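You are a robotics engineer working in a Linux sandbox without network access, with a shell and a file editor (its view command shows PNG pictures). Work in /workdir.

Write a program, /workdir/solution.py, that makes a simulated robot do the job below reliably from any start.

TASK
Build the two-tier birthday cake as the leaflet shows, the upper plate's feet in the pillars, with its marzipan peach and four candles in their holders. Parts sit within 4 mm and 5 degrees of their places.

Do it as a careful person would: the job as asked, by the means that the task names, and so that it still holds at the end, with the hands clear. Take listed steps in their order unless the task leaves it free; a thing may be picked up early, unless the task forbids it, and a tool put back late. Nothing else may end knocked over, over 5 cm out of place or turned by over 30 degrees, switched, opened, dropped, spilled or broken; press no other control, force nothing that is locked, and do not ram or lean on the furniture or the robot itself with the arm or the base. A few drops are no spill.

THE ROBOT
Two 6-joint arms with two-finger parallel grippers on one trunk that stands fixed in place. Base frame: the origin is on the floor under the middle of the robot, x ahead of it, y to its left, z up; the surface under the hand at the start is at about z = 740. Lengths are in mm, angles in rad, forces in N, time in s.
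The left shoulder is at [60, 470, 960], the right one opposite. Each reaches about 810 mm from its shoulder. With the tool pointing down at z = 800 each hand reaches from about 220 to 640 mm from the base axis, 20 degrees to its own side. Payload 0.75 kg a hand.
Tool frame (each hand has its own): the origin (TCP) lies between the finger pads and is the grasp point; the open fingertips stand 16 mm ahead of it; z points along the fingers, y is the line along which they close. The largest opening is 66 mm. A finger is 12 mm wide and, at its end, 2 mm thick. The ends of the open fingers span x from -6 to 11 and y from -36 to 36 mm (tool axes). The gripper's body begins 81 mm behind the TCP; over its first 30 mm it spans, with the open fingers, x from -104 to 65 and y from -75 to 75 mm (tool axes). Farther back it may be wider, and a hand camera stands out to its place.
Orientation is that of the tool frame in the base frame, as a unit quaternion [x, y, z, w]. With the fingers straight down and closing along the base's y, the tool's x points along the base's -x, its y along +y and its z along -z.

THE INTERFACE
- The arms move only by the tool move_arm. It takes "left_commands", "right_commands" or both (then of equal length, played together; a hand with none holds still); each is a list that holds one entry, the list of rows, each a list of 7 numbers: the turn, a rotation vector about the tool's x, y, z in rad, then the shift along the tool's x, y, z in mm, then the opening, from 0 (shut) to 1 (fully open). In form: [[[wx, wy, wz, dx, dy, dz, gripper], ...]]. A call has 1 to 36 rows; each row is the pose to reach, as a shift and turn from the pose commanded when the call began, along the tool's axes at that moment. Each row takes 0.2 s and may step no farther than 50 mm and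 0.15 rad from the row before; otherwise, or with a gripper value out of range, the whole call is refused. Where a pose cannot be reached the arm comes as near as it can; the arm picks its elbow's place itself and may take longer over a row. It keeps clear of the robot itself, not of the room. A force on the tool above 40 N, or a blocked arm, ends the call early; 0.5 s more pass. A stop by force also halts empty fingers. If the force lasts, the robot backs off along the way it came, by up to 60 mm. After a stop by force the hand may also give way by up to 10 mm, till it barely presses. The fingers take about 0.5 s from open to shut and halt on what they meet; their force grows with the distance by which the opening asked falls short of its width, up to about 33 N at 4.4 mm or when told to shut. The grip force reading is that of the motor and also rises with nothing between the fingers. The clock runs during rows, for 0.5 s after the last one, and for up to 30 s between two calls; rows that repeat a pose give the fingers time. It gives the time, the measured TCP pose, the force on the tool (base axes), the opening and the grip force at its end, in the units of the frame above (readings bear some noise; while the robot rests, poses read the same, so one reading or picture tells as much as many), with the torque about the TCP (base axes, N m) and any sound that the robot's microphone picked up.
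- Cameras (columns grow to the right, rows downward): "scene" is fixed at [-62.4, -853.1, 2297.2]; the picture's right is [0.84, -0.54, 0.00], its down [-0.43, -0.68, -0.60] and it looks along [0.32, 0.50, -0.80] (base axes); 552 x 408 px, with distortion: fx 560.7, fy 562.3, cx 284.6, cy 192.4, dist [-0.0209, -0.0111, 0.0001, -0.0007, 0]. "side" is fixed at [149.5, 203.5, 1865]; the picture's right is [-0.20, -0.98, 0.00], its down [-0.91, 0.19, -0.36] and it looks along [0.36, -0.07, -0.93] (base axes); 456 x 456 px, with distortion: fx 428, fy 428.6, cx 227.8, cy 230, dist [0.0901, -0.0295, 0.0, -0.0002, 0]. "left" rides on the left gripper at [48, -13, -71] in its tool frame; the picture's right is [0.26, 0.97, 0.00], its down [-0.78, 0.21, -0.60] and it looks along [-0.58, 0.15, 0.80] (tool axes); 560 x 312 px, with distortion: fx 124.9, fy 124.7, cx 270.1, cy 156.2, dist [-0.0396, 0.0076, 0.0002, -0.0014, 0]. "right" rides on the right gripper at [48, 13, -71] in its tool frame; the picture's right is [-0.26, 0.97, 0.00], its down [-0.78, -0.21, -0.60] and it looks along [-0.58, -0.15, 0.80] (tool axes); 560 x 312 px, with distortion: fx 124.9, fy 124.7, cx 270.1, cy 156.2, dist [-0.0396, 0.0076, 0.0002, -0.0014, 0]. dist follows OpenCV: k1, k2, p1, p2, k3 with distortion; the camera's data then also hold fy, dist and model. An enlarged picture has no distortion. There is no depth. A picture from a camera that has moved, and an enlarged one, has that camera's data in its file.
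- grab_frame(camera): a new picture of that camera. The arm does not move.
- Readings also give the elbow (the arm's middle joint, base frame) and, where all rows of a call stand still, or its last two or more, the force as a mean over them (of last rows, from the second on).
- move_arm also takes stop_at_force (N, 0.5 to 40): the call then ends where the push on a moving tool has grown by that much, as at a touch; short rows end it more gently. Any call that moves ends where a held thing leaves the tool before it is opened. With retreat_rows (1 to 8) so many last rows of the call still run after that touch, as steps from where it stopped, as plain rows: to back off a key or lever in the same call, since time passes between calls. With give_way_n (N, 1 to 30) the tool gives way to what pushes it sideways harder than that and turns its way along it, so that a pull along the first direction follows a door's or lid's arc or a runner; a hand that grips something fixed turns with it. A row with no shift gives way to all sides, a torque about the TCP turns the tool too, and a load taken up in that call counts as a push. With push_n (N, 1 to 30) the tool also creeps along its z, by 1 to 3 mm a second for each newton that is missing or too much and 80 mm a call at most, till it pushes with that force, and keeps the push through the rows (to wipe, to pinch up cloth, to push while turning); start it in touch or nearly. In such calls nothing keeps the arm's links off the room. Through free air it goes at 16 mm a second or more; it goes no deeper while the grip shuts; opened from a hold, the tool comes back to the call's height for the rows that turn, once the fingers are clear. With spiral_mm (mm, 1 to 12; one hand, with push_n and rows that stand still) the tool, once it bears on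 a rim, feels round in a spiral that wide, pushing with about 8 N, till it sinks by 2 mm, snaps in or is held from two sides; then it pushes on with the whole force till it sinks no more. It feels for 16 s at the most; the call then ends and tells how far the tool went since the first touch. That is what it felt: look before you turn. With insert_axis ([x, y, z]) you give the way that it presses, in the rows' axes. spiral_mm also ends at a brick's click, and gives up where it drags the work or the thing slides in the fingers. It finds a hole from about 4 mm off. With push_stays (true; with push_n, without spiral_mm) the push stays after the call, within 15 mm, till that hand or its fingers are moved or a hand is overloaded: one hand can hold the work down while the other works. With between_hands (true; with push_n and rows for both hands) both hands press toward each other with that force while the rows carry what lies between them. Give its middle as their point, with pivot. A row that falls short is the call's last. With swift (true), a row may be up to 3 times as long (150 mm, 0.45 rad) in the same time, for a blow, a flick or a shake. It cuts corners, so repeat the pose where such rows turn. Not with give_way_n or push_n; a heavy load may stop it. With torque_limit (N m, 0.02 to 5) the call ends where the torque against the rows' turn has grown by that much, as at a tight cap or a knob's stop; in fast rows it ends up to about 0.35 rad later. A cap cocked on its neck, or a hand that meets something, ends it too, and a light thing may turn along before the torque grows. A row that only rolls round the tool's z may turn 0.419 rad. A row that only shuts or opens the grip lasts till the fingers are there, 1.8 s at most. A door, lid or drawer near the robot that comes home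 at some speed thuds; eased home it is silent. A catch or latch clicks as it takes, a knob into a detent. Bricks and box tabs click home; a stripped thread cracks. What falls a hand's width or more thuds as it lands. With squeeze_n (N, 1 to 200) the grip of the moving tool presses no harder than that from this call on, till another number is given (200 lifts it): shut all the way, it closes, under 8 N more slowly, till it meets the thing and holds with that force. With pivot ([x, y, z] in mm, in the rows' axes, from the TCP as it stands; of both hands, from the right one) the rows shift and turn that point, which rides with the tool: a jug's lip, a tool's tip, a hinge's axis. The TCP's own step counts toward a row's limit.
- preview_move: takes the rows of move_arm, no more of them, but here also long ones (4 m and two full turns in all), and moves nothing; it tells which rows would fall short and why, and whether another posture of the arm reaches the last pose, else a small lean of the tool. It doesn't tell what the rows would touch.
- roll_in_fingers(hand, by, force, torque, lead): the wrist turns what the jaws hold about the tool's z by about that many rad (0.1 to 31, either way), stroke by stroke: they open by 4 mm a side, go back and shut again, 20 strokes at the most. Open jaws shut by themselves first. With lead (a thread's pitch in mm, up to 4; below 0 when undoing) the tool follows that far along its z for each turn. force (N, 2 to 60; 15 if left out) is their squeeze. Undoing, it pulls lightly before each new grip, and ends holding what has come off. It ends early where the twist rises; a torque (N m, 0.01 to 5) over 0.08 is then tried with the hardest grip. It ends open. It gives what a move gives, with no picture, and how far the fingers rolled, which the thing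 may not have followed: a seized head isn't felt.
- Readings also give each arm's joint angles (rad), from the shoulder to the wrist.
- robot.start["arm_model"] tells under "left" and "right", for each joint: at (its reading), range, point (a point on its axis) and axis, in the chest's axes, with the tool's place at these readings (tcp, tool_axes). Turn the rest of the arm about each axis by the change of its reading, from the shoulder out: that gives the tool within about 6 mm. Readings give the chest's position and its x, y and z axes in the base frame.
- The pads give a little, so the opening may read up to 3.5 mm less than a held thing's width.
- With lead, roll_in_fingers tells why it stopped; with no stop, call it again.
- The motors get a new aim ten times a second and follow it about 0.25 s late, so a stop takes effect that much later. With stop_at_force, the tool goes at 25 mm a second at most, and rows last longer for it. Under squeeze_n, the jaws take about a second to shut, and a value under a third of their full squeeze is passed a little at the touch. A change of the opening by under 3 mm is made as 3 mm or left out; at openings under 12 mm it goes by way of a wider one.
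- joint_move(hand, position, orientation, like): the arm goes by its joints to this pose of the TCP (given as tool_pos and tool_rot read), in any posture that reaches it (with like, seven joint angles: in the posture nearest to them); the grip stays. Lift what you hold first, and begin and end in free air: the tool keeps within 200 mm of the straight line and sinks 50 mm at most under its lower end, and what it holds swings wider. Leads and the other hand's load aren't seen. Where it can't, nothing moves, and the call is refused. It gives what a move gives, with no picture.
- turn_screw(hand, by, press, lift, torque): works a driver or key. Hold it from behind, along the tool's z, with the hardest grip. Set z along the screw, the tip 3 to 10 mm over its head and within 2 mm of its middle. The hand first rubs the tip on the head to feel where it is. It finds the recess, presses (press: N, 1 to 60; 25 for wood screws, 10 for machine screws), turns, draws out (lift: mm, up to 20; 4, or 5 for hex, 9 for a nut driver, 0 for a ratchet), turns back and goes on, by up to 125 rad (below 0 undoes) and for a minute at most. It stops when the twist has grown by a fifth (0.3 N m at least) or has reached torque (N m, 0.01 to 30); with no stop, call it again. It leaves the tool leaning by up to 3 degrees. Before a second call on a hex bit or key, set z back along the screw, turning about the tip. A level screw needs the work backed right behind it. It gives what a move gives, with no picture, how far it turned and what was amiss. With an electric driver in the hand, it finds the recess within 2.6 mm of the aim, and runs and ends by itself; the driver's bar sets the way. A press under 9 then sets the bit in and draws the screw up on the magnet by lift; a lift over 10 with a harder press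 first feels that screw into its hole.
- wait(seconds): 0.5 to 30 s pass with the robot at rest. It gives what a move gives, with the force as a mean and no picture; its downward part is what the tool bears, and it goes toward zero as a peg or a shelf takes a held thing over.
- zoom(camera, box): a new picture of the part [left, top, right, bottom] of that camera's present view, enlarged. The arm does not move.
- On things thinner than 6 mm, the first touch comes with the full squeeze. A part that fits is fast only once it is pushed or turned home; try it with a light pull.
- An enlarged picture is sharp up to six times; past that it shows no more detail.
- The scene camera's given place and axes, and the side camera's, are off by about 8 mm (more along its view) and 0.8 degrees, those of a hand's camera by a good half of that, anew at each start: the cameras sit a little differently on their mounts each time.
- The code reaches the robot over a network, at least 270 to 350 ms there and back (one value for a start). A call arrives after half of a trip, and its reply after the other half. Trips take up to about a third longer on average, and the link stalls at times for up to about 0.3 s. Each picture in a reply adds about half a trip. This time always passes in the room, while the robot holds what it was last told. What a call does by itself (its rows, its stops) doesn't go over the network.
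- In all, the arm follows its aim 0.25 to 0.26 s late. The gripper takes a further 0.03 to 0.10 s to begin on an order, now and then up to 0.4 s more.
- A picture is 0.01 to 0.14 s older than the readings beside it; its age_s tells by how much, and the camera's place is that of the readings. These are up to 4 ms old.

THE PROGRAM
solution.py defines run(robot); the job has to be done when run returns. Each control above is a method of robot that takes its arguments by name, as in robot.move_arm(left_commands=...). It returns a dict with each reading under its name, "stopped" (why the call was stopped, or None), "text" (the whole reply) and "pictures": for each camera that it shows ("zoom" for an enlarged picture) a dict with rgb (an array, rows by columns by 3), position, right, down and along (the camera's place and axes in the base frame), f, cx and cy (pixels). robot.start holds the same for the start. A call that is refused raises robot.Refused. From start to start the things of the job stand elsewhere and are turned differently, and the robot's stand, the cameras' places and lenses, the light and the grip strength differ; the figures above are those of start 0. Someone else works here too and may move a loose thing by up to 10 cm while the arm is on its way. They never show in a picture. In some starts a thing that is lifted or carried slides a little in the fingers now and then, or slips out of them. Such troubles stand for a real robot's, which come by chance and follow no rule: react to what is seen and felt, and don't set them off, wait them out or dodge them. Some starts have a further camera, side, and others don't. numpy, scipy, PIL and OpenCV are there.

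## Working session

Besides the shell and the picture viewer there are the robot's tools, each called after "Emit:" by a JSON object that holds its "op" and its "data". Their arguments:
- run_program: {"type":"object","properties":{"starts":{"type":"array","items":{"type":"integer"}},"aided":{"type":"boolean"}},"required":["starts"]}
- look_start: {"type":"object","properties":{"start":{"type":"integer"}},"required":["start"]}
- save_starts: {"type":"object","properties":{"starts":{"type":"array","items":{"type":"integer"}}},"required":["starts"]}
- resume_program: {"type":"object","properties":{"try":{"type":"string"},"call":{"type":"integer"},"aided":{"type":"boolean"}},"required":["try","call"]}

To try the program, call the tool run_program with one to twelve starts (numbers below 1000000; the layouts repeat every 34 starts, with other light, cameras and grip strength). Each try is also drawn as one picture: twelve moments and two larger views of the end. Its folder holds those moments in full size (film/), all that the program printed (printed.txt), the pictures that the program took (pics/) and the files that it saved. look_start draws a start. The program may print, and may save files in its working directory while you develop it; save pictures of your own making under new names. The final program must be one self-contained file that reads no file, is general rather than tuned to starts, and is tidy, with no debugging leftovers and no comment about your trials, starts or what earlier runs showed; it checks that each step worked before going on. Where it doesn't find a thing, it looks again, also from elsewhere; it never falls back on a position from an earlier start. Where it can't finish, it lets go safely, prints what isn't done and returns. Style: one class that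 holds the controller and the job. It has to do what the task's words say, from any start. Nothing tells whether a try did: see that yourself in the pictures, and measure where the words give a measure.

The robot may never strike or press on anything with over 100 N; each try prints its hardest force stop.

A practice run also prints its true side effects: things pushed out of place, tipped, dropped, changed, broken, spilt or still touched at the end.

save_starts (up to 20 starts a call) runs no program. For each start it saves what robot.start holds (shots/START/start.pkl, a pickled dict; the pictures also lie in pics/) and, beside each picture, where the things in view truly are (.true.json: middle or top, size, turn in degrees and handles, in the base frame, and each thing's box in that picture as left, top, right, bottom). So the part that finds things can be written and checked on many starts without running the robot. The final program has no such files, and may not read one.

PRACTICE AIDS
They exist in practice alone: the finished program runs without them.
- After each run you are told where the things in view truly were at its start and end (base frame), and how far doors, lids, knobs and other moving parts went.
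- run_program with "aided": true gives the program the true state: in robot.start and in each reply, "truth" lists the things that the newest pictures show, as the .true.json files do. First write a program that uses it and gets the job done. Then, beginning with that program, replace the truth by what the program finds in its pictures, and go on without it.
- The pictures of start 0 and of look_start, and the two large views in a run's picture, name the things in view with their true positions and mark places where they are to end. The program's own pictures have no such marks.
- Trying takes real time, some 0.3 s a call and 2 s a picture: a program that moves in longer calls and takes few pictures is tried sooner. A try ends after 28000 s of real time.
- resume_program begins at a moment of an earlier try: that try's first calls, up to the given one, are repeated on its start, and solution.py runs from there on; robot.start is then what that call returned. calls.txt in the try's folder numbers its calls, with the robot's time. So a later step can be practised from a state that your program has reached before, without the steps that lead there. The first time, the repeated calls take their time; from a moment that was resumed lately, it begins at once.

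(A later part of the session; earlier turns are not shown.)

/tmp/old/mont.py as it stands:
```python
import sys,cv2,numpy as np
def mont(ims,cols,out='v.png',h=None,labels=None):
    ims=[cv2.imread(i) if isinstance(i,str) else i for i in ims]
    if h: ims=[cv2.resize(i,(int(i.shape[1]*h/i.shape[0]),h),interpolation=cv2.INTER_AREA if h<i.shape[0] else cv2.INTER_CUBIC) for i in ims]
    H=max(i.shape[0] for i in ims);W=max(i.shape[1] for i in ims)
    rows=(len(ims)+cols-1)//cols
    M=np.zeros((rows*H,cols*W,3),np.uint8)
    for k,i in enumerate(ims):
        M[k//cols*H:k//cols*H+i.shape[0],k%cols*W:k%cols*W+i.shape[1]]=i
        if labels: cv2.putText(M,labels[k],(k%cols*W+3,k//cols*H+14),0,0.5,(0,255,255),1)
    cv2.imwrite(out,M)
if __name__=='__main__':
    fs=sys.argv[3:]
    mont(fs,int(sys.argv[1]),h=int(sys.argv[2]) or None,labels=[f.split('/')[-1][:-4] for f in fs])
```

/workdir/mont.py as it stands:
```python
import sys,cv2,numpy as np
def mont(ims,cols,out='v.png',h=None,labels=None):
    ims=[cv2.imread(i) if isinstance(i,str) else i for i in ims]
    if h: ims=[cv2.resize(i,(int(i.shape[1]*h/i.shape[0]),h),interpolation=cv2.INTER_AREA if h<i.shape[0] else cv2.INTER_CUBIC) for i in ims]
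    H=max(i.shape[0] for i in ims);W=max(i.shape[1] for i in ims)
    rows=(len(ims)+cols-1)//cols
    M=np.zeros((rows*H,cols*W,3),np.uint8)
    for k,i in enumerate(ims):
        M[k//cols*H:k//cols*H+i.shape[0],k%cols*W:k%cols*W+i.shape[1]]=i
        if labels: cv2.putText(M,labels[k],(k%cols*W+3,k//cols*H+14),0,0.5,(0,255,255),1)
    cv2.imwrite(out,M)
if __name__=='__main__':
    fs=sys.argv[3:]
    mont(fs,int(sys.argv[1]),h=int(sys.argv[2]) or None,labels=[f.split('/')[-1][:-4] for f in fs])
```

Emit:
{"op": "run_program", "data": {"starts": [178,179,180,181,182,183,184,185,186,187,188,189]}}

```text
start 178: the program ran to its end; ended at 1650 s after 1314 calls; force stops 0; side effects: none; picture: runs/068_start178/film.png
truly, at the start (base frame, mm): cake pillar middle [529.0, 338.0, 803.0], turned -89.0 degrees; cake pillar middle [530.0, 288.0, 803.0], turned -89.0 degrees; cake pillar middle [579.0, 339.0, 803.0], turned -89.0 degrees; cake pillar middle [580.0, 289.0, 803.0], turned -89.0 degrees; small cake middle [467.0, 525.0, 804.0], turned -63.0 degrees; candle holder middle [410.0, -55.0, 748.0], turned 70.0 degrees; birthday candle middle [509.0, -63.0, 776.0], turned -90.0 degrees; candle holder middle [350.0, 81.0, 748.0], turned 48.0 degrees; birthday candle middle [509.0, -108.0, 776.0], turned -90.0 degrees; candle holder middle [374.0, -29.0, 748.0], turned -55.0 degrees; birthday candle middle [509.0, -153.0, 776.0], turned -90.0 degrees; candle holder middle [384.0, -136.0, 748.0], turned 5.0 degrees; birthday candle middle [509.0, -198.0, 776.0], turned -90.0 degrees; marzipan peach middle [591.0, -168.0, 749.0], turned 159.0 degrees; candle block middle [484.0, -150.0, 753.0], turned -90.0 degrees; large cake middle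 [529.0, 130.0, 781.0], turned -90.0 degrees
truly, at the end (base frame, mm): cake pillar middle [571.0, 87.0, 815.0], turned -123.0 degrees; cake pillar middle [571.0, 172.0, 815.0], turned -3.0 degrees; cake pillar middle [486.0, 172.0, 815.0], turned -3.0 degrees; cake pillar middle [486.0, 87.0, 815.0], turned 168.0 degrees; small cake middle [528.0, 128.0, 891.0], turned 180.0 degrees; candle holder middle [497.0, 129.0, 917.0], turned 111.0 degrees; birthday candle middle [559.0, 129.0, 952.0], turned -139.0 degrees; candle holder middle [528.0, 159.0, 917.0], turned -18.0 degrees; birthday candle middle [528.0, 98.0, 952.0], turned -59.0 degrees; candle holder middle [559.0, 129.0, 917.0], turned -27.0 degrees; birthday candle middle [528.0, 159.0, 952.0], turned 173.0 degrees; candle holder middle [528.0, 97.0, 917.0], turned 171.0 degrees; birthday candle middle [497.0, 129.0, 952.0], turned 5.0 degrees; marzipan peach middle [528.0, 128.0, 923.0], turned 148.0 degrees; wooden riser middle [468.0, 526.0, 763.0], turned -62.0 degrees; pillar block middle [553.0, 314.0, 760.0], turned -88.0 degrees
The cake is built.

start 179: the program ran to its end; ended at 1792 s after 1325 calls; force stops 0; side effects: none; picture: runs/068_start179/film.png
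truly, at the start (base frame, mm): cake pillar middle [444.0, 308.0, 803.0], turned -69.0 degrees; cake pillar middle [462.0, 262.0, 803.0], turned -69.0 degrees; cake pillar middle [490.0, 326.0, 803.0], turned -69.0 degrees; cake pillar middle [508.0, 279.0, 803.0], turned -69.0 degrees; small cake middle [591.0, 474.0, 804.0], turned -79.0 degrees; candle holder middle [528.0, -306.0, 763.0], turned 36.0 degrees; birthday candle middle [530.0, -140.0, 776.0], turned -99.0 degrees; candle holder middle [588.0, -136.0, 748.0], turned -54.0 degrees; birthday candle middle [523.0, -184.0, 776.0], turned -99.0 degrees; candle holder middle [389.0, 2.0, 748.0], turned -117.0 degrees; birthday candle middle [517.0, -229.0, 776.0], turned -99.0 degrees; candle holder middle [537.0, -57.0, 748.0], turned -5.0 degrees; birthday candle middle [510.0, -273.0, 776.0], turned -99.0 degrees; marzipan peach middle [376.0, -315.0, 749.0], turned -89.0 degrees; candle block middle [492.0, -222.0, 753.0], turned -99.0 degrees; pillar block middle [476.0, 294.0, 760.0], turned -69.0 degrees
truly, at the end (base frame, mm): cake pillar middle [571.0, 123.0, 815.0], turned -27.0 degrees; cake pillar middle [486.0, 37.0, 815.0], turned -83.0 degrees; cake pillar middle [571.0, 38.0, 815.0], turned -48.0 degrees; cake pillar middle [486.0, 122.0, 815.0], turned -89.0 degrees; small cake middle [529.0, 80.0, 891.0], turned -90.0 degrees; candle holder middle [529.0, 112.0, 917.0], turned -32.0 degrees; birthday candle middle [560.0, 81.0, 952.0], turned -69.0 degrees; candle holder middle [497.0, 81.0, 917.0], turned 137.0 degrees; birthday candle middle [530.0, 49.0, 952.0], turned -65.0 degrees; candle holder middle [560.0, 81.0, 917.0], turned -7.0 degrees; birthday candle middle [528.0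, 112.0, 952.0], turned -37.0 degrees; candle holder middle [530.0, 49.0, 917.0], turned 142.0 degrees; birthday candle middle [497.0, 80.0, 952.0], turned -163.0 degrees; marzipan peach middle [529.0, 81.0, 923.0], turned -113.0 degrees; pillar block middle [475.0, 294.0, 760.0], turned -69.0 degrees; candle block middle [491.0, -224.0, 753.0], turned -99.0 degrees
Setback: the holder does not lie as it did.
The cake is built.

start 180: the program ran to its end; ended at 1555 s after 1291 calls; force stops 0; side effects: none; picture: runs/068_start180/film.png
truly, at the start (base frame, mm): cake pillar middle [363.0, 294.0, 803.0], turned -92.0 degrees; cake pillar middle [362.0, 244.0, 803.0], turned -92.0 degrees; cake pillar middle [413.0, 292.0, 803.0], turned -92.0 degrees; cake pillar middle [412.0, 242.0, 803.0], turned -92.0 degrees; small cake middle [515.0, 447.0, 804.0], turned -58.0 degrees; candle holder middle [576.0, -192.0, 748.0], turned -8.0 degrees; birthday candle middle [475.0, -122.0, 776.0], turned -85.0 degrees; candle holder middle [369.0, -63.0, 748.0], turned 54.0 degrees; birthday candle middle [479.0, -167.0, 776.0], turned -85.0 degrees; candle holder middle [624.0, -59.0, 748.0], turned -95.0 degrees; birthday candle middle [482.0, -212.0, 776.0], turned -85.0 degrees; candle holder middle [365.0, 60.0, 748.0], turned 160.0 degrees; birthday candle middle [486.0, -257.0, 776.0], turned -85.0 degrees; marzipan peach middle [655.0, -159.0, 761.0], turned 167.0 degrees; pillar block middle [388.0, 268.0, 760.0], turned -92.0 degrees; large cake middle [529.0, 80.0, 781.0], turned -90.0 degrees
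truly, at the end (base frame, mm): cake pillar middle [487.0, 37.0, 815.0], turned -57.0 degrees; cake pillar middle [487.0, 122.0, 815.0], turned -53.0 degrees; cake pillar middle [572.0, 37.0, 815.0], turned -71.0 degrees; cake pillar middle [572.0, 122.0, 815.0], turned -61.0 degrees; small cake middle [530.0, 79.0, 891.0], turned -90.0 degrees; candle holder middle [530.0, 48.0, 917.0], turned 128.0 degrees; birthday candle middle [561.0, 78.0, 952.0], turned -41.0 degrees; candle holder middle [561.0, 78.0, 917.0], turned 19.0 degrees; birthday candle middle [531.0, 48.0, 952.0], turned -58.0 degrees; candle holder middle [500.0, 79.0, 917.0], turned 127.0 degrees; birthday candle middle [531.0, 110.0, 952.0], turned -35.0 degrees; candle holder middle [531.0, 110.0, 917.0], turned 0.0 degrees; birthday candle middle [500.0, 79.0, 952.0], turned -163.0 degrees; marzipan peach middle [530.0, 79.0, 923.0], turned 106.0 degrees; pillar block middle [388.0, 269.0, 760.0], turned -92.0 degrees; wooden riser middle [516.0, 448.0, 763.0], turned -58.0 degrees
The cake is built.

start 181: the program ran to its end; ended at 1818 s after 1436 calls; force stops 0; side effects: none; picture: runs/068_start181/film.png
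truly, at the start (base frame, mm): cake pillar middle [442.0, 304.0, 803.0], turned -95.0 degrees; cake pillar middle [438.0, 254.0, 803.0], turned -95.0 degrees; cake pillar middle [492.0, 300.0, 803.0], turned -95.0 degrees; cake pillar middle [488.0, 250.0, 803.0], turned -95.0 degrees; small cake middle [407.0, 451.0, 804.0], turned -66.0 degrees; candle holder middle [486.0, -353.0, 748.0], turned -28.0 degrees; birthday candle middle [509.0, -112.0, 776.0], turned -90.0 degrees; candle holder middle [591.0, -258.0, 747.0], turned -133.0 degrees; birthday candle middle [509.0, -157.0, 776.0], turned -90.0 degrees; candle holder middle [613.0, -177.0, 748.0], turned 68.0 degrees; birthday candle middle [509.0, -202.0, 776.0], turned -90.0 degrees; candle holder middle [419.0, -269.0, 748.0], turned -132.0 degrees; birthday candle middle [509.0, -247.0, 776.0], turned -90.0 degrees; marzipan peach middle [621.0, -283.0, 749.0], turned -99.0 degrees; candle block middle [484.0, -200.0, 753.0], turned -90.0 degrees; pillar block middle [465.0, 277.0, 760.0], turned -95.0 degrees
truly, at the end (base frame, mm): cake pillar middle [487.0, 38.0, 815.0], turned -73.0 degrees; cake pillar middle [487.0, 123.0, 815.0], turned -86.0 degrees; cake pillar middle [572.0, 37.0, 815.0], turned -46.0 degrees; cake pillar middle [572.0, 122.0, 815.0], turned -65.0 degrees; small cake middle [530.0, 80.0, 891.0], turned 180.0 degrees; candle holder middle [561.0, 79.0, 917.0], turned 12.0 degrees; birthday candle middle [561.0, 80.0, 952.0], turned -60.0 degrees; candle holder middle [531.0, 111.0, 917.0], turned 65.0 degrees; birthday candle middle [530.0, 48.0, 952.0], turned -65.0 degrees; candle holder middle [499.0, 80.0, 917.0], turned 5.0 degrees; birthday candle middle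 [531.0, 111.0, 952.0], turned -48.0 degrees; candle holder middle [530.0, 49.0, 917.0], turned -178.0 degrees; birthday candle middle [499.0, 80.0, 952.0], turned -161.0 degrees; marzipan peach middle [530.0, 80.0, 923.0], turned 171.0 degrees; wooden riser middle [407.0, 451.0, 763.0], turned -66.0 degrees; pillar block middle [463.0, 277.0, 760.0], turned -94.0 degrees
Setback: the holder does not go into its seat.
The cake is built.

start 182: the program ran to its end; ended at 1802 s after 1469 calls; force stops 0; side effects: none; picture: runs/068_start182/film.png
truly, at the start (base frame, mm): cake pillar middle [420.0, 392.0, 803.0], turned -91.0 degrees; cake pillar middle [419.0, 342.0, 803.0], turned -91.0 degrees; cake pillar middle [470.0, 391.0, 803.0], turned -91.0 degrees; cake pillar middle [469.0, 341.0, 803.0], turned -91.0 degrees; small cake middle [519.0, 535.0, 804.0], turned -74.0 degrees; candle holder middle [365.0, 242.0, 748.0], turned 18.0 degrees; birthday candle middle [525.0, -24.0, 776.0], turned -87.0 degrees; candle holder middle [380.0, 194.0, 748.0], turned -73.0 degrees; birthday candle middle [528.0, -69.0, 776.0], turned -87.0 degrees; candle holder middle [362.0, -78.0, 748.0], turned -140.0 degrees; birthday candle middle [530.0, -114.0, 776.0], turned -87.0 degrees; candle holder middle [597.0, -49.0, 748.0], turned -41.0 degrees; birthday candle middle [532.0, -159.0, 776.0], turned -87.0 degrees; marzipan peach middle [535.0, -256.0, 749.0], turned -100.0 degrees; candle block middle [505.0, -113.0, 753.0], turned -87.0 degrees; pillar block middle [444.0, 367.0, 760.0], turned -91.0 degrees
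truly, at the end (base frame, mm): cake pillar middle [487.0, 222.0, 815.0], turned -91.0 degrees; cake pillar middle [572.0, 137.0, 815.0], turned -91.0 degrees; cake pillar middle [487.0, 137.0, 815.0], turned 87.0 degrees; cake pillar middle [572.0, 222.0, 815.0], turned -95.0 degrees; small cake middle [529.0, 180.0, 891.0], turned -91.0 degrees; candle holder middle [530.0, 212.0, 917.0], turned -31.0 degrees; birthday candle middle [561.0, 180.0, 952.0], turned -160.0 degrees; candle holder middle [529.0, 150.0, 917.0], turned 128.0 degrees; birthday candle middle [528.0, 150.0, 952.0], turned -98.0 degrees; candle holder middle [561.0, 180.0, 917.0], turned 1.0 degrees; birthday candle middle [499.0, 181.0, 952.0], turned -31.0 degrees; candle holder middle [499.0, 181.0, 917.0], turned 23.0 degrees; birthday candle middle [531.0, 212.0, 952.0], turned 133.0 degrees; marzipan peach middle [530.0, 181.0, 923.0], turned -37.0 degrees; pillar block middle [443.0, 368.0, 760.0], turned -90.0 degrees; wooden riser middle [521.0, 536.0, 763.0], turned -74.0 degrees
The cake is built.

start 183: the program ran to its end; ended at 1723 s after 1326 calls; force stops 0; side effects: none; picture: runs/068_start183/film.png
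truly, at the start (base frame, mm): cake pillar middle [533.0, 293.0, 803.0], turned -102.0 degrees; cake pillar middle [523.0, 244.0, 803.0], turned -102.0 degrees; cake pillar middle [582.0, 282.0, 803.0], turned -102.0 degrees; cake pillar middle [572.0, 233.0, 803.0], turned -102.0 degrees; small cake middle [599.0, 428.0, 804.0], turned -91.0 degrees; candle holder middle [643.0, -231.0, 748.0], turned 145.0 degrees; birthday candle middle [569.0, -138.0, 776.0], turned -92.0 degrees; candle holder middle [527.0, -414.0, 748.0], turned 98.0 degrees; birthday candle middle [567.0, -183.0, 776.0], turned -92.0 degrees; candle holder middle [562.0, -422.0, 748.0], turned 116.0 degrees; birthday candle middle [565.0, -228.0, 776.0], turned -92.0 degrees; candle holder middle [457.0, -389.0, 748.0], turned 93.0 degrees; birthday candle middle [564.0, -273.0, 776.0], turned -92.0 degrees; marzipan peach middle [386.0, -246.0, 749.0], turned 137.0 degrees; candle block middle [541.0, -224.0, 753.0], turned -92.0 degrees; large cake middle [579.0, 30.0, 781.0], turned -90.0 degrees
truly, at the end (base frame, mm): cake pillar middle [621.0, -13.0, 815.0], turned -48.0 degrees; cake pillar middle [622.0, 73.0, 815.0], turned -69.0 degrees; cake pillar middle [537.0, 72.0, 815.0], turned -134.0 degrees; cake pillar middle [537.0, -13.0, 815.0], turned -171.0 degrees; small cake middle [580.0, 30.0, 891.0], turned -91.0 degrees; candle holder middle [548.0, 30.0, 917.0], turned 96.0 degrees; birthday candle middle [611.0, 29.0, 952.0], turned -77.0 degrees; candle holder middle [581.0, 61.0, 917.0], turned 39.0 degrees; birthday candle middle [579.0, -2.0, 952.0], turned -77.0 degrees; candle holder middle [611.0, 29.0, 917.0], turned -139.0 degrees; birthday candle middle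 [581.0, 61.0, 952.0], turned -48.0 degrees; candle holder middle [579.0, -1.0, 917.0], turned 158.0 degrees; birthday candle middle [548.0, 30.0, 952.0], turned -56.0 degrees; marzipan peach middle [580.0, 30.0, 923.0], turned 165.0 degrees; pillar block middle [551.0, 264.0, 760.0], turned -102.0 degrees; wooden riser middle [600.0, 428.0, 763.0], turned -91.0 degrees
The cake is built.

start 184: the program ran to its end; ended at 1733 s after 1320 calls; force stops 0; side effects: none; picture: runs/068_start184/film.png
truly, at the start (base frame, mm): cake pillar middle [461.0, 242.0, 803.0], turned -76.0 degrees; cake pillar middle [473.0, 194.0, 803.0], turned -76.0 degrees; cake pillar middle [509.0, 255.0, 803.0], turned -76.0 degrees; cake pillar middle [522.0, 206.0, 803.0], turned -76.0 degrees; small cake middle [676.0, 407.0, 804.0], turned -100.0 degrees; candle holder middle [423.0, -111.0, 748.0], turned -130.0 degrees; birthday candle middle [568.0, -181.0, 776.0], turned -88.0 degrees; candle holder middle [509.0, -112.0, 748.0], turned 81.0 degrees; birthday candle middle [569.0, -226.0, 776.0], turned -88.0 degrees; candle holder middle [483.0, -230.0, 748.0], turned -144.0 degrees; birthday candle middle [570.0, -271.0, 776.0], turned -88.0 degrees; candle holder middle [666.0, -155.0, 748.0], turned 1.0 degrees; birthday candle middle [572.0, -316.0, 776.0], turned -88.0 degrees; marzipan peach middle [421.0, -295.0, 749.0], turned 34.0 degrees; candle block middle [545.0, -269.0, 753.0], turned -88.0 degrees; pillar block middle [491.0, 224.0, 760.0], turned -76.0 degrees
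truly, at the end (base frame, mm): cake pillar middle [621.0, -13.0, 815.0], turned -60.0 degrees; cake pillar middle [622.0, 72.0, 815.0], turned -75.0 degrees; cake pillar middle [536.0, 72.0, 815.0], turned 1.0 degrees; cake pillar middle [536.0, -12.0, 815.0], turned -151.0 degrees; small cake middle [579.0, 31.0, 891.0], turned -90.0 degrees; candle holder middle [610.0, 30.0, 917.0], turned -17.0 degrees; birthday candle middle [610.0, 30.0, 952.0], turned -19.0 degrees; candle holder middle [579.0, 62.0, 917.0], turned -17.0 degrees; birthday candle middle [578.0, -1.0, 952.0], turned -68.0 degrees; candle holder middle [578.0, -1.0, 917.0], turned 176.0 degrees; birthday candle middle [580.0, 62.0, 952.0], turned -39.0 degrees; candle holder middle [547.0, 31.0, 917.0], turned 130.0 degrees; birthday candle middle [547.0, 31.0, 952.0], turned -58.0 degrees; marzipan peach middle [578.0, 31.0, 923.0], turned -130.0 degrees; pillar block middle [491.0, 225.0, 760.0], turned -76.0 degrees; candle block middle [545.0, -270.0, 753.0], turned -88.0 degrees
The cake is built.

start 185: the program ran to its end; ended at 1812 s after 1379 calls; force stops 0; side effects: none; picture: runs/068_start185/film.png
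truly, at the start (base frame, mm): cake pillar middle [418.0, 304.0, 803.0], turned -83.0 degrees; cake pillar middle [425.0, 255.0, 803.0], turned -83.0 degrees; cake pillar middle [468.0, 311.0, 803.0], turned -83.0 degrees; cake pillar middle [474.0, 261.0, 803.0], turned -83.0 degrees; small cake middle [562.0, 446.0, 804.0], turned -76.0 degrees; candle holder middle [569.0, -248.0, 763.0], turned -39.0 degrees; birthday candle middle [599.0, -98.0, 776.0], turned -73.0 degrees; candle holder middle [573.0, -372.0, 748.0], turned 16.0 degrees; birthday candle middle [612.0, -141.0, 776.0], turned -73.0 degrees; candle holder middle [416.0, -47.0, 748.0], turned 173.0 degrees; birthday candle middle [626.0, -184.0, 776.0], turned -73.0 degrees; candle holder middle [471.0, -81.0, 748.0], turned 16.0 degrees; birthday candle middle [639.0, -227.0, 776.0], turned -73.0 degrees; marzipan peach middle [478.0, -277.0, 749.0], turned -79.0 degrees; peach wedge middle [523.0, -705.0, 751.0], turned 0.0 degrees; peach wedge middle [523.0, -760.0, 751.0], turned 4.0 degrees
truly, at the end (base frame, mm): cake pillar middle [537.0, 38.0, 815.0], turned -56.0 degrees; cake pillar middle [537.0, 122.0, 815.0], turned -53.0 degrees; cake pillar middle [621.0, 38.0, 815.0], turned -51.0 degrees; cake pillar middle [621.0, 123.0, 815.0], turned -56.0 degrees; small cake middle [580.0, 80.0, 891.0], turned -90.0 degrees; candle holder middle [548.0, 80.0, 917.0], turned -20.0 degrees; birthday candle middle [548.0, 80.0, 952.0], turned -63.0 degrees; candle holder middle [580.0, 49.0, 917.0], turned 140.0 degrees; birthday candle middle [579.0, 110.0, 952.0], turned 50.0 degrees; candle holder middle [611.0, 80.0, 917.0], turned 114.0 degrees; birthday candle middle [580.0,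 49.0, 952.0], turned -14.0 degrees; candle holder middle [579.0, 111.0, 917.0], turned 63.0 degrees; birthday candle middle [612.0, 80.0, 952.0], turned -71.0 degrees; marzipan peach middle [580.0, 80.0, 923.0], turned 63.0 degrees; pillar block middle [446.0, 283.0, 760.0], turned -83.0 degrees; wooden riser middle [563.0, 447.0, 763.0], turned -75.0 degrees
The cake is built.

start 186: the program ran to its end; ended at 1757 s after 1371 calls; force stops 0; side effects: none; picture: runs/068_start186/film.png
truly, at the start (base frame, mm): cake pillar middle [362.0, 299.0, 803.0], turned -84.0 degrees; cake pillar middle [367.0, 250.0, 803.0], turned -84.0 degrees; cake pillar middle [411.0, 305.0, 803.0], turned -84.0 degrees; cake pillar middle [416.0, 255.0, 803.0], turned -84.0 degrees; small cake middle [511.0, 448.0, 804.0], turned -56.0 degrees; candle holder middle [527.0, -360.0, 748.0], turned -78.0 degrees; birthday candle middle [519.0, -110.0, 776.0], turned -71.0 degrees; candle holder middle [396.0, -292.0, 748.0], turned 102.0 degrees; birthday candle middle [534.0, -152.0, 776.0], turned -71.0 degrees; candle holder middle [535.0, -63.0, 748.0], turned -91.0 degrees; birthday candle middle [549.0, -195.0, 776.0], turned -71.0 degrees; candle holder middle [382.0, -3.0, 748.0], turned 146.0 degrees; birthday candle middle [563.0, -237.0, 776.0], turned -71.0 degrees; marzipan peach middle [437.0, -65.0, 749.0], turned -171.0 degrees; pillar block middle [389.0, 277.0, 760.0], turned -84.0 degrees; large cake middle [529.0, 80.0, 781.0], turned -90.0 degrees
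truly, at the end (base frame, mm): cake pillar middle [572.0, 37.0, 815.0], turned -70.0 degrees; cake pillar middle [572.0, 122.0, 815.0], turned 16.0 degrees; cake pillar middle [486.0, 122.0, 815.0], turned 0.0 degrees; cake pillar middle [486.0, 37.0, 815.0], turned -171.0 degrees; small cake middle [530.0, 79.0, 891.0], turned -90.0 degrees; candle holder middle [561.0, 80.0, 917.0], turned 28.0 degrees; birthday candle middle [561.0, 80.0, 952.0], turned -47.0 degrees; candle holder middle [530.0, 48.0, 917.0], turned 140.0 degrees; birthday candle middle [530.0, 48.0, 952.0], turned -59.0 degrees; candle holder middle [498.0, 80.0, 917.0], turned 122.0 degrees; birthday candle middle [530.0, 111.0, 952.0], turned -33.0 degrees; candle holder middle [530.0, 111.0, 917.0], turned 16.0 degrees; birthday candle middle [498.0, 80.0, 952.0], turned -52.0 degrees; marzipan peach middle [530.0, 79.0, 923.0], turned 5.0 degrees; pillar block middle [389.0, 276.0, 760.0], turned -84.0 degrees; wooden riser middle [512.0, 448.0, 763.0], turned -56.0 degrees
Setback: the left arm has no free way.
The cake is built.

start 187: the program ran to its end; ended at 1881 s after 1398 calls; force stops 0; side effects: none; picture: runs/068_start187/film.png
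truly, at the start (base frame, mm): cake pillar middle [419.0, 289.0, 803.0], turned -91.0 degrees; cake pillar middle [418.0, 239.0, 803.0], turned -91.0 degrees; cake pillar middle [469.0, 288.0, 803.0], turned -91.0 degrees; cake pillar middle [468.0, 238.0, 803.0], turned -91.0 degrees; small cake middle [673.0, 316.0, 804.0], turned -118.0 degrees; candle holder middle [550.0, -96.0, 748.0], turned 170.0 degrees; birthday candle middle [509.0, -113.0, 776.0], turned -90.0 degrees; candle holder middle [402.0, -64.0, 748.0], turned -13.0 degrees; birthday candle middle [509.0, -158.0, 776.0], turned -90.0 degrees; candle holder middle [553.0, -280.0, 748.0], turned -86.0 degrees; birthday candle middle [509.0, -203.0, 776.0], turned -90.0 degrees; candle holder middle [505.0, -331.0, 748.0], turned -55.0 degrees; birthday candle middle [509.0, -248.0, 776.0], turned -90.0 degrees; marzipan peach middle [553.0, -455.0, 749.0], turned 108.0 degrees; candle block middle [484.0, -200.0, 753.0], turned -90.0 degrees; pillar block middle [443.0, 263.0, 760.0], turned -91.0 degrees
truly, at the end (base frame, mm): cake pillar middle [487.0, 123.0, 815.0], turned -88.0 degrees; cake pillar middle [572.0, 38.0, 815.0], turned -164.0 degrees; cake pillar middle [487.0, 38.0, 815.0], turned -83.0 degrees; cake pillar middle [572.0, 123.0, 815.0], turned -95.0 degrees; small cake middle [530.0, 80.0, 891.0], turned -90.0 degrees; candle holder middle [499.0, 80.0, 917.0], turned 76.0 degrees; birthday candle middle [562.0, 80.0, 952.0], turned -52.0 degrees; candle holder middle [562.0, 80.0, 917.0], turned -1.0 degrees; birthday candle middle [531.0, 49.0, 952.0], turned -60.0 degrees; candle holder middle [531.0, 111.0, 917.0], turned 24.0 degrees; birthday candle middle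 [531.0, 111.0, 952.0], turned -49.0 degrees; candle holder middle [531.0, 49.0, 917.0], turned 176.0 degrees; birthday candle middle [499.0, 80.0, 952.0], turned -160.0 degrees; marzipan peach middle [530.0, 79.0, 923.0], turned 99.0 degrees; pillar block middle [442.0, 265.0, 760.0], turned -90.0 degrees; candle block middle [481.0, -201.0, 753.0], turned -90.0 degrees
The cake is built.

start 188: the program ran to its end; ended at 2079 s after 1526 calls; force stops 0; side effects: none; picture: runs/068_start188/film.png
truly, at the start (base frame, mm): cake pillar middle [476.0, 265.0, 803.0], turned -79.0 degrees; cake pillar middle [485.0, 216.0, 803.0], turned -79.0 degrees; cake pillar middle [525.0, 275.0, 803.0], turned -79.0 degrees; cake pillar middle [534.0, 225.0, 803.0], turned -79.0 degrees; small cake middle [714.0, 342.0, 804.0], turned -71.0 degrees; candle holder middle [471.0, -218.0, 748.0], turned -23.0 degrees; birthday candle middle [553.0, -184.0, 776.0], turned -95.0 degrees; candle holder middle [676.0, -147.0, 748.0], turned 176.0 degrees; birthday candle middle [549.0, -229.0, 776.0], turned -95.0 degrees; candle holder middle [409.0, -179.0, 748.0], turned -90.0 degrees; birthday candle middle [546.0, -274.0, 776.0], turned -95.0 degrees; candle holder middle [421.0, -120.0, 748.0], turned 31.0 degrees; birthday candle middle [542.0, -319.0, 776.0], turned -95.0 degrees; marzipan peach middle [714.0, -227.0, 753.0], turned -118.0 degrees; pillar block middle [505.0, 245.0, 760.0], turned -79.0 degrees; candle block middle [521.0, -269.0, 753.0], turned -95.0 degrees
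truly, at the end (base frame, mm): cake pillar middle [536.0, -12.0, 815.0], turned -46.0 degrees; cake pillar middle [537.0, 73.0, 815.0], turned -59.0 degrees; cake pillar middle [621.0, -12.0, 815.0], turned -6.0 degrees; cake pillar middle [622.0, 72.0, 815.0], turned -46.0 degrees; small cake middle [579.0, 30.0, 891.0], turned -91.0 degrees; candle holder middle [580.0, 61.0, 917.0], turned 17.0 degrees; birthday candle middle [610.0, 29.0, 952.0], turned -57.0 degrees; candle holder middle [548.0, 31.0, 917.0], turned -118.0 degrees; birthday candle middle [579.0, -1.0, 952.0], turned -61.0 degrees; candle holder middle [578.0, -1.0, 917.0], turned 156.0 degrees; birthday candle middle [580.0, 61.0, 952.0], turned -38.0 degrees; candle holder middle [610.0, 29.0, 917.0], turned 179.0 degrees; birthday candle middle [548.0, 31.0, 952.0], turned -56.0 degrees; marzipan peach middle [579.0, 30.0, 923.0], turned -92.0 degrees; candle block middle [521.0, -269.0, 753.0], turned -95.0 degrees; pillar block middle [507.0, 245.0, 760.0], turned -78.0 degrees
Setback: the pillar does not lie as it did.
Setback: the holder does not lie as it did.
The cake is built.

start 189: the program ran to its end; ended at 1678 s after 1313 calls; force stops 0; side effects: none; picture: runs/068_start189/film.png
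truly, at the start (base frame, mm): cake pillar middle [431.0, 328.0, 803.0], turned -84.0 degrees; cake pillar middle [436.0, 278.0, 803.0], turned -84.0 degrees; cake pillar middle [481.0, 333.0, 803.0], turned -84.0 degrees; cake pillar middle [486.0, 284.0, 803.0], turned -84.0 degrees; small cake middle [716.0, 435.0, 804.0], turned -107.0 degrees; candle holder middle [613.0, -215.0, 748.0], turned 103.0 degrees; birthday candle middle [547.0, -114.0, 776.0], turned -92.0 degrees; candle holder middle [426.0, -83.0, 747.0], turned -122.0 degrees; birthday candle middle [546.0, -159.0, 776.0], turned -92.0 degrees; candle holder middle [435.0, 17.0, 748.0], turned -153.0 degrees; birthday candle middle [545.0, -204.0, 776.0], turned -92.0 degrees; candle holder middle [646.0, -152.0, 748.0], turned 166.0 degrees; birthday candle middle [543.0, -249.0, 776.0], turned -92.0 degrees; marzipan peach middle [436.0, -106.0, 749.0], turned 151.0 degrees; peach wedge middle [523.0, -705.0, 751.0], turned 0.0 degrees; peach wedge middle [523.0, -760.0, 751.0], turned 4.0 degrees
truly, at the end (base frame, mm): cake pillar middle [622.0, 37.0, 815.0], turned -61.0 degrees; cake pillar middle [622.0, 123.0, 815.0], turned -80.0 degrees; cake pillar middle [537.0, 122.0, 815.0], turned 1.0 degrees; cake pillar middle [536.0, 38.0, 815.0], turned -158.0 degrees; small cake middle [580.0, 80.0, 891.0], turned -90.0 degrees; candle holder middle [580.0, 111.0, 917.0], turned -63.0 degrees; birthday candle middle [579.0, 50.0, 952.0], turned -72.0 degrees; candle holder middle [610.0, 81.0, 917.0], turned 112.0 degrees; birthday candle middle [610.0, 80.0, 952.0], turned -42.0 degrees; candle holder middle [579.0, 50.0, 917.0], turned 173.0 degrees; birthday candle middle [580.0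, 111.0, 952.0], turned -33.0 degrees; candle holder middle [549.0, 80.0, 917.0], turned 60.0 degrees; birthday candle middle [549.0, 80.0, 952.0], turned -52.0 degrees; marzipan peach middle [580.0, 80.0, 923.0], turned -94.0 degrees; pillar block middle [457.0, 306.0, 760.0], turned -83.0 degrees; candle block middle [519.0, -202.0, 753.0], turned -92.0 degrees
The cake is built.
```

```bash
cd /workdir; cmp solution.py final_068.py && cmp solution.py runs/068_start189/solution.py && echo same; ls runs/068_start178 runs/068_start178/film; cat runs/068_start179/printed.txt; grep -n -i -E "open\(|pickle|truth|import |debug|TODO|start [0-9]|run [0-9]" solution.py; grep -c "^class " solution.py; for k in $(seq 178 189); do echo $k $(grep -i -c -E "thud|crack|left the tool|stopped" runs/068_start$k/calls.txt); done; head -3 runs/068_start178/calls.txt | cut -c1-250
```

```text
same
runs/068_start178:
calls.txt
film
film.png
pics
printed.txt
solution.py

runs/068_start178/film:
00_0s.png
01_45s.png
02_91s.png
03_146s.png
04_249s.png
05_383s.png
06_585s.png
07_722s.png
08_889s.png
09_1096s.png
10_1349s.png
11_1650s.png
Setback: the holder does not lie as it did.
The cake is built.
5:import itertools
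6:from types import SimpleNamespace as Record
8:import cv2
9:import numpy as np
10:from scipy import ndimage
11:from scipy.optimize import least_squares
12:from scipy.sparse.csgraph import dijkstra
13:from scipy.spatial.transform import Rotation
1
178 0
179 0
180 0
181 0
182 0
183 0
184 0
185 0
186 0
187 0
188 0
189 0
1 0.9 s joint_move
2 1.9 s joint_move
3 3.3 s joint_move
```

View /workdir/runs/068_start182/film.png

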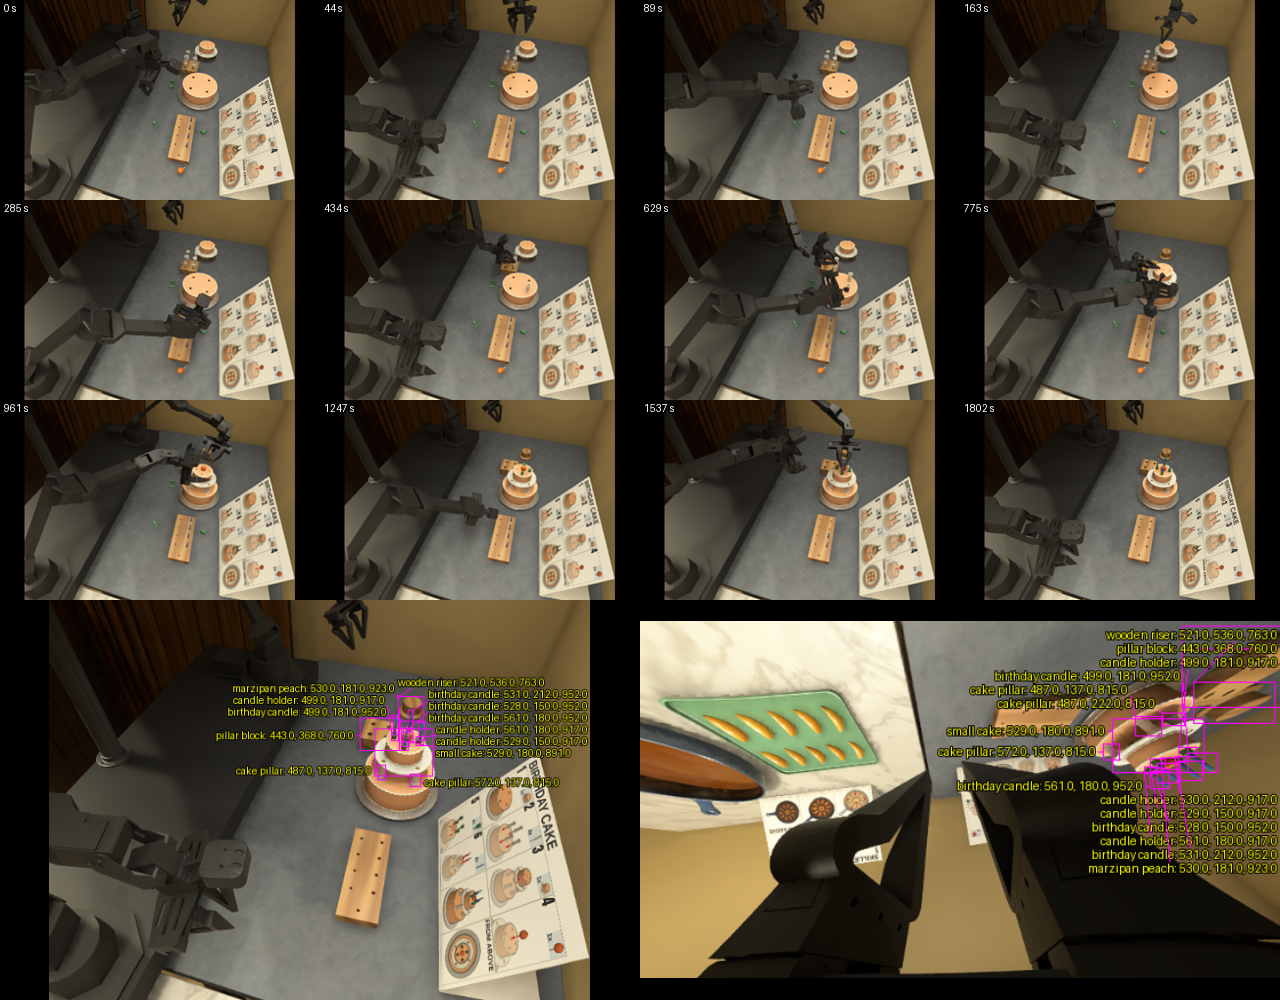

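```bash
cd /workdir; python3 - <<'E'
import glob,cv2
from mont import mont
ims=[];lab=[]
for k in range(178,190):
    f=sorted(glob.glob(f'runs/068_start{k}/pics/*.png'),key=lambda p:int(p.split('/')[-1].split('_')[0]))
    ims.append(cv2.imread(f[-1]));lab.append(f'{k} {f[-1].split("/")[-1]}')
mont(ims,3,h=312,labels=lab)
E
```

```text
(no output)
```

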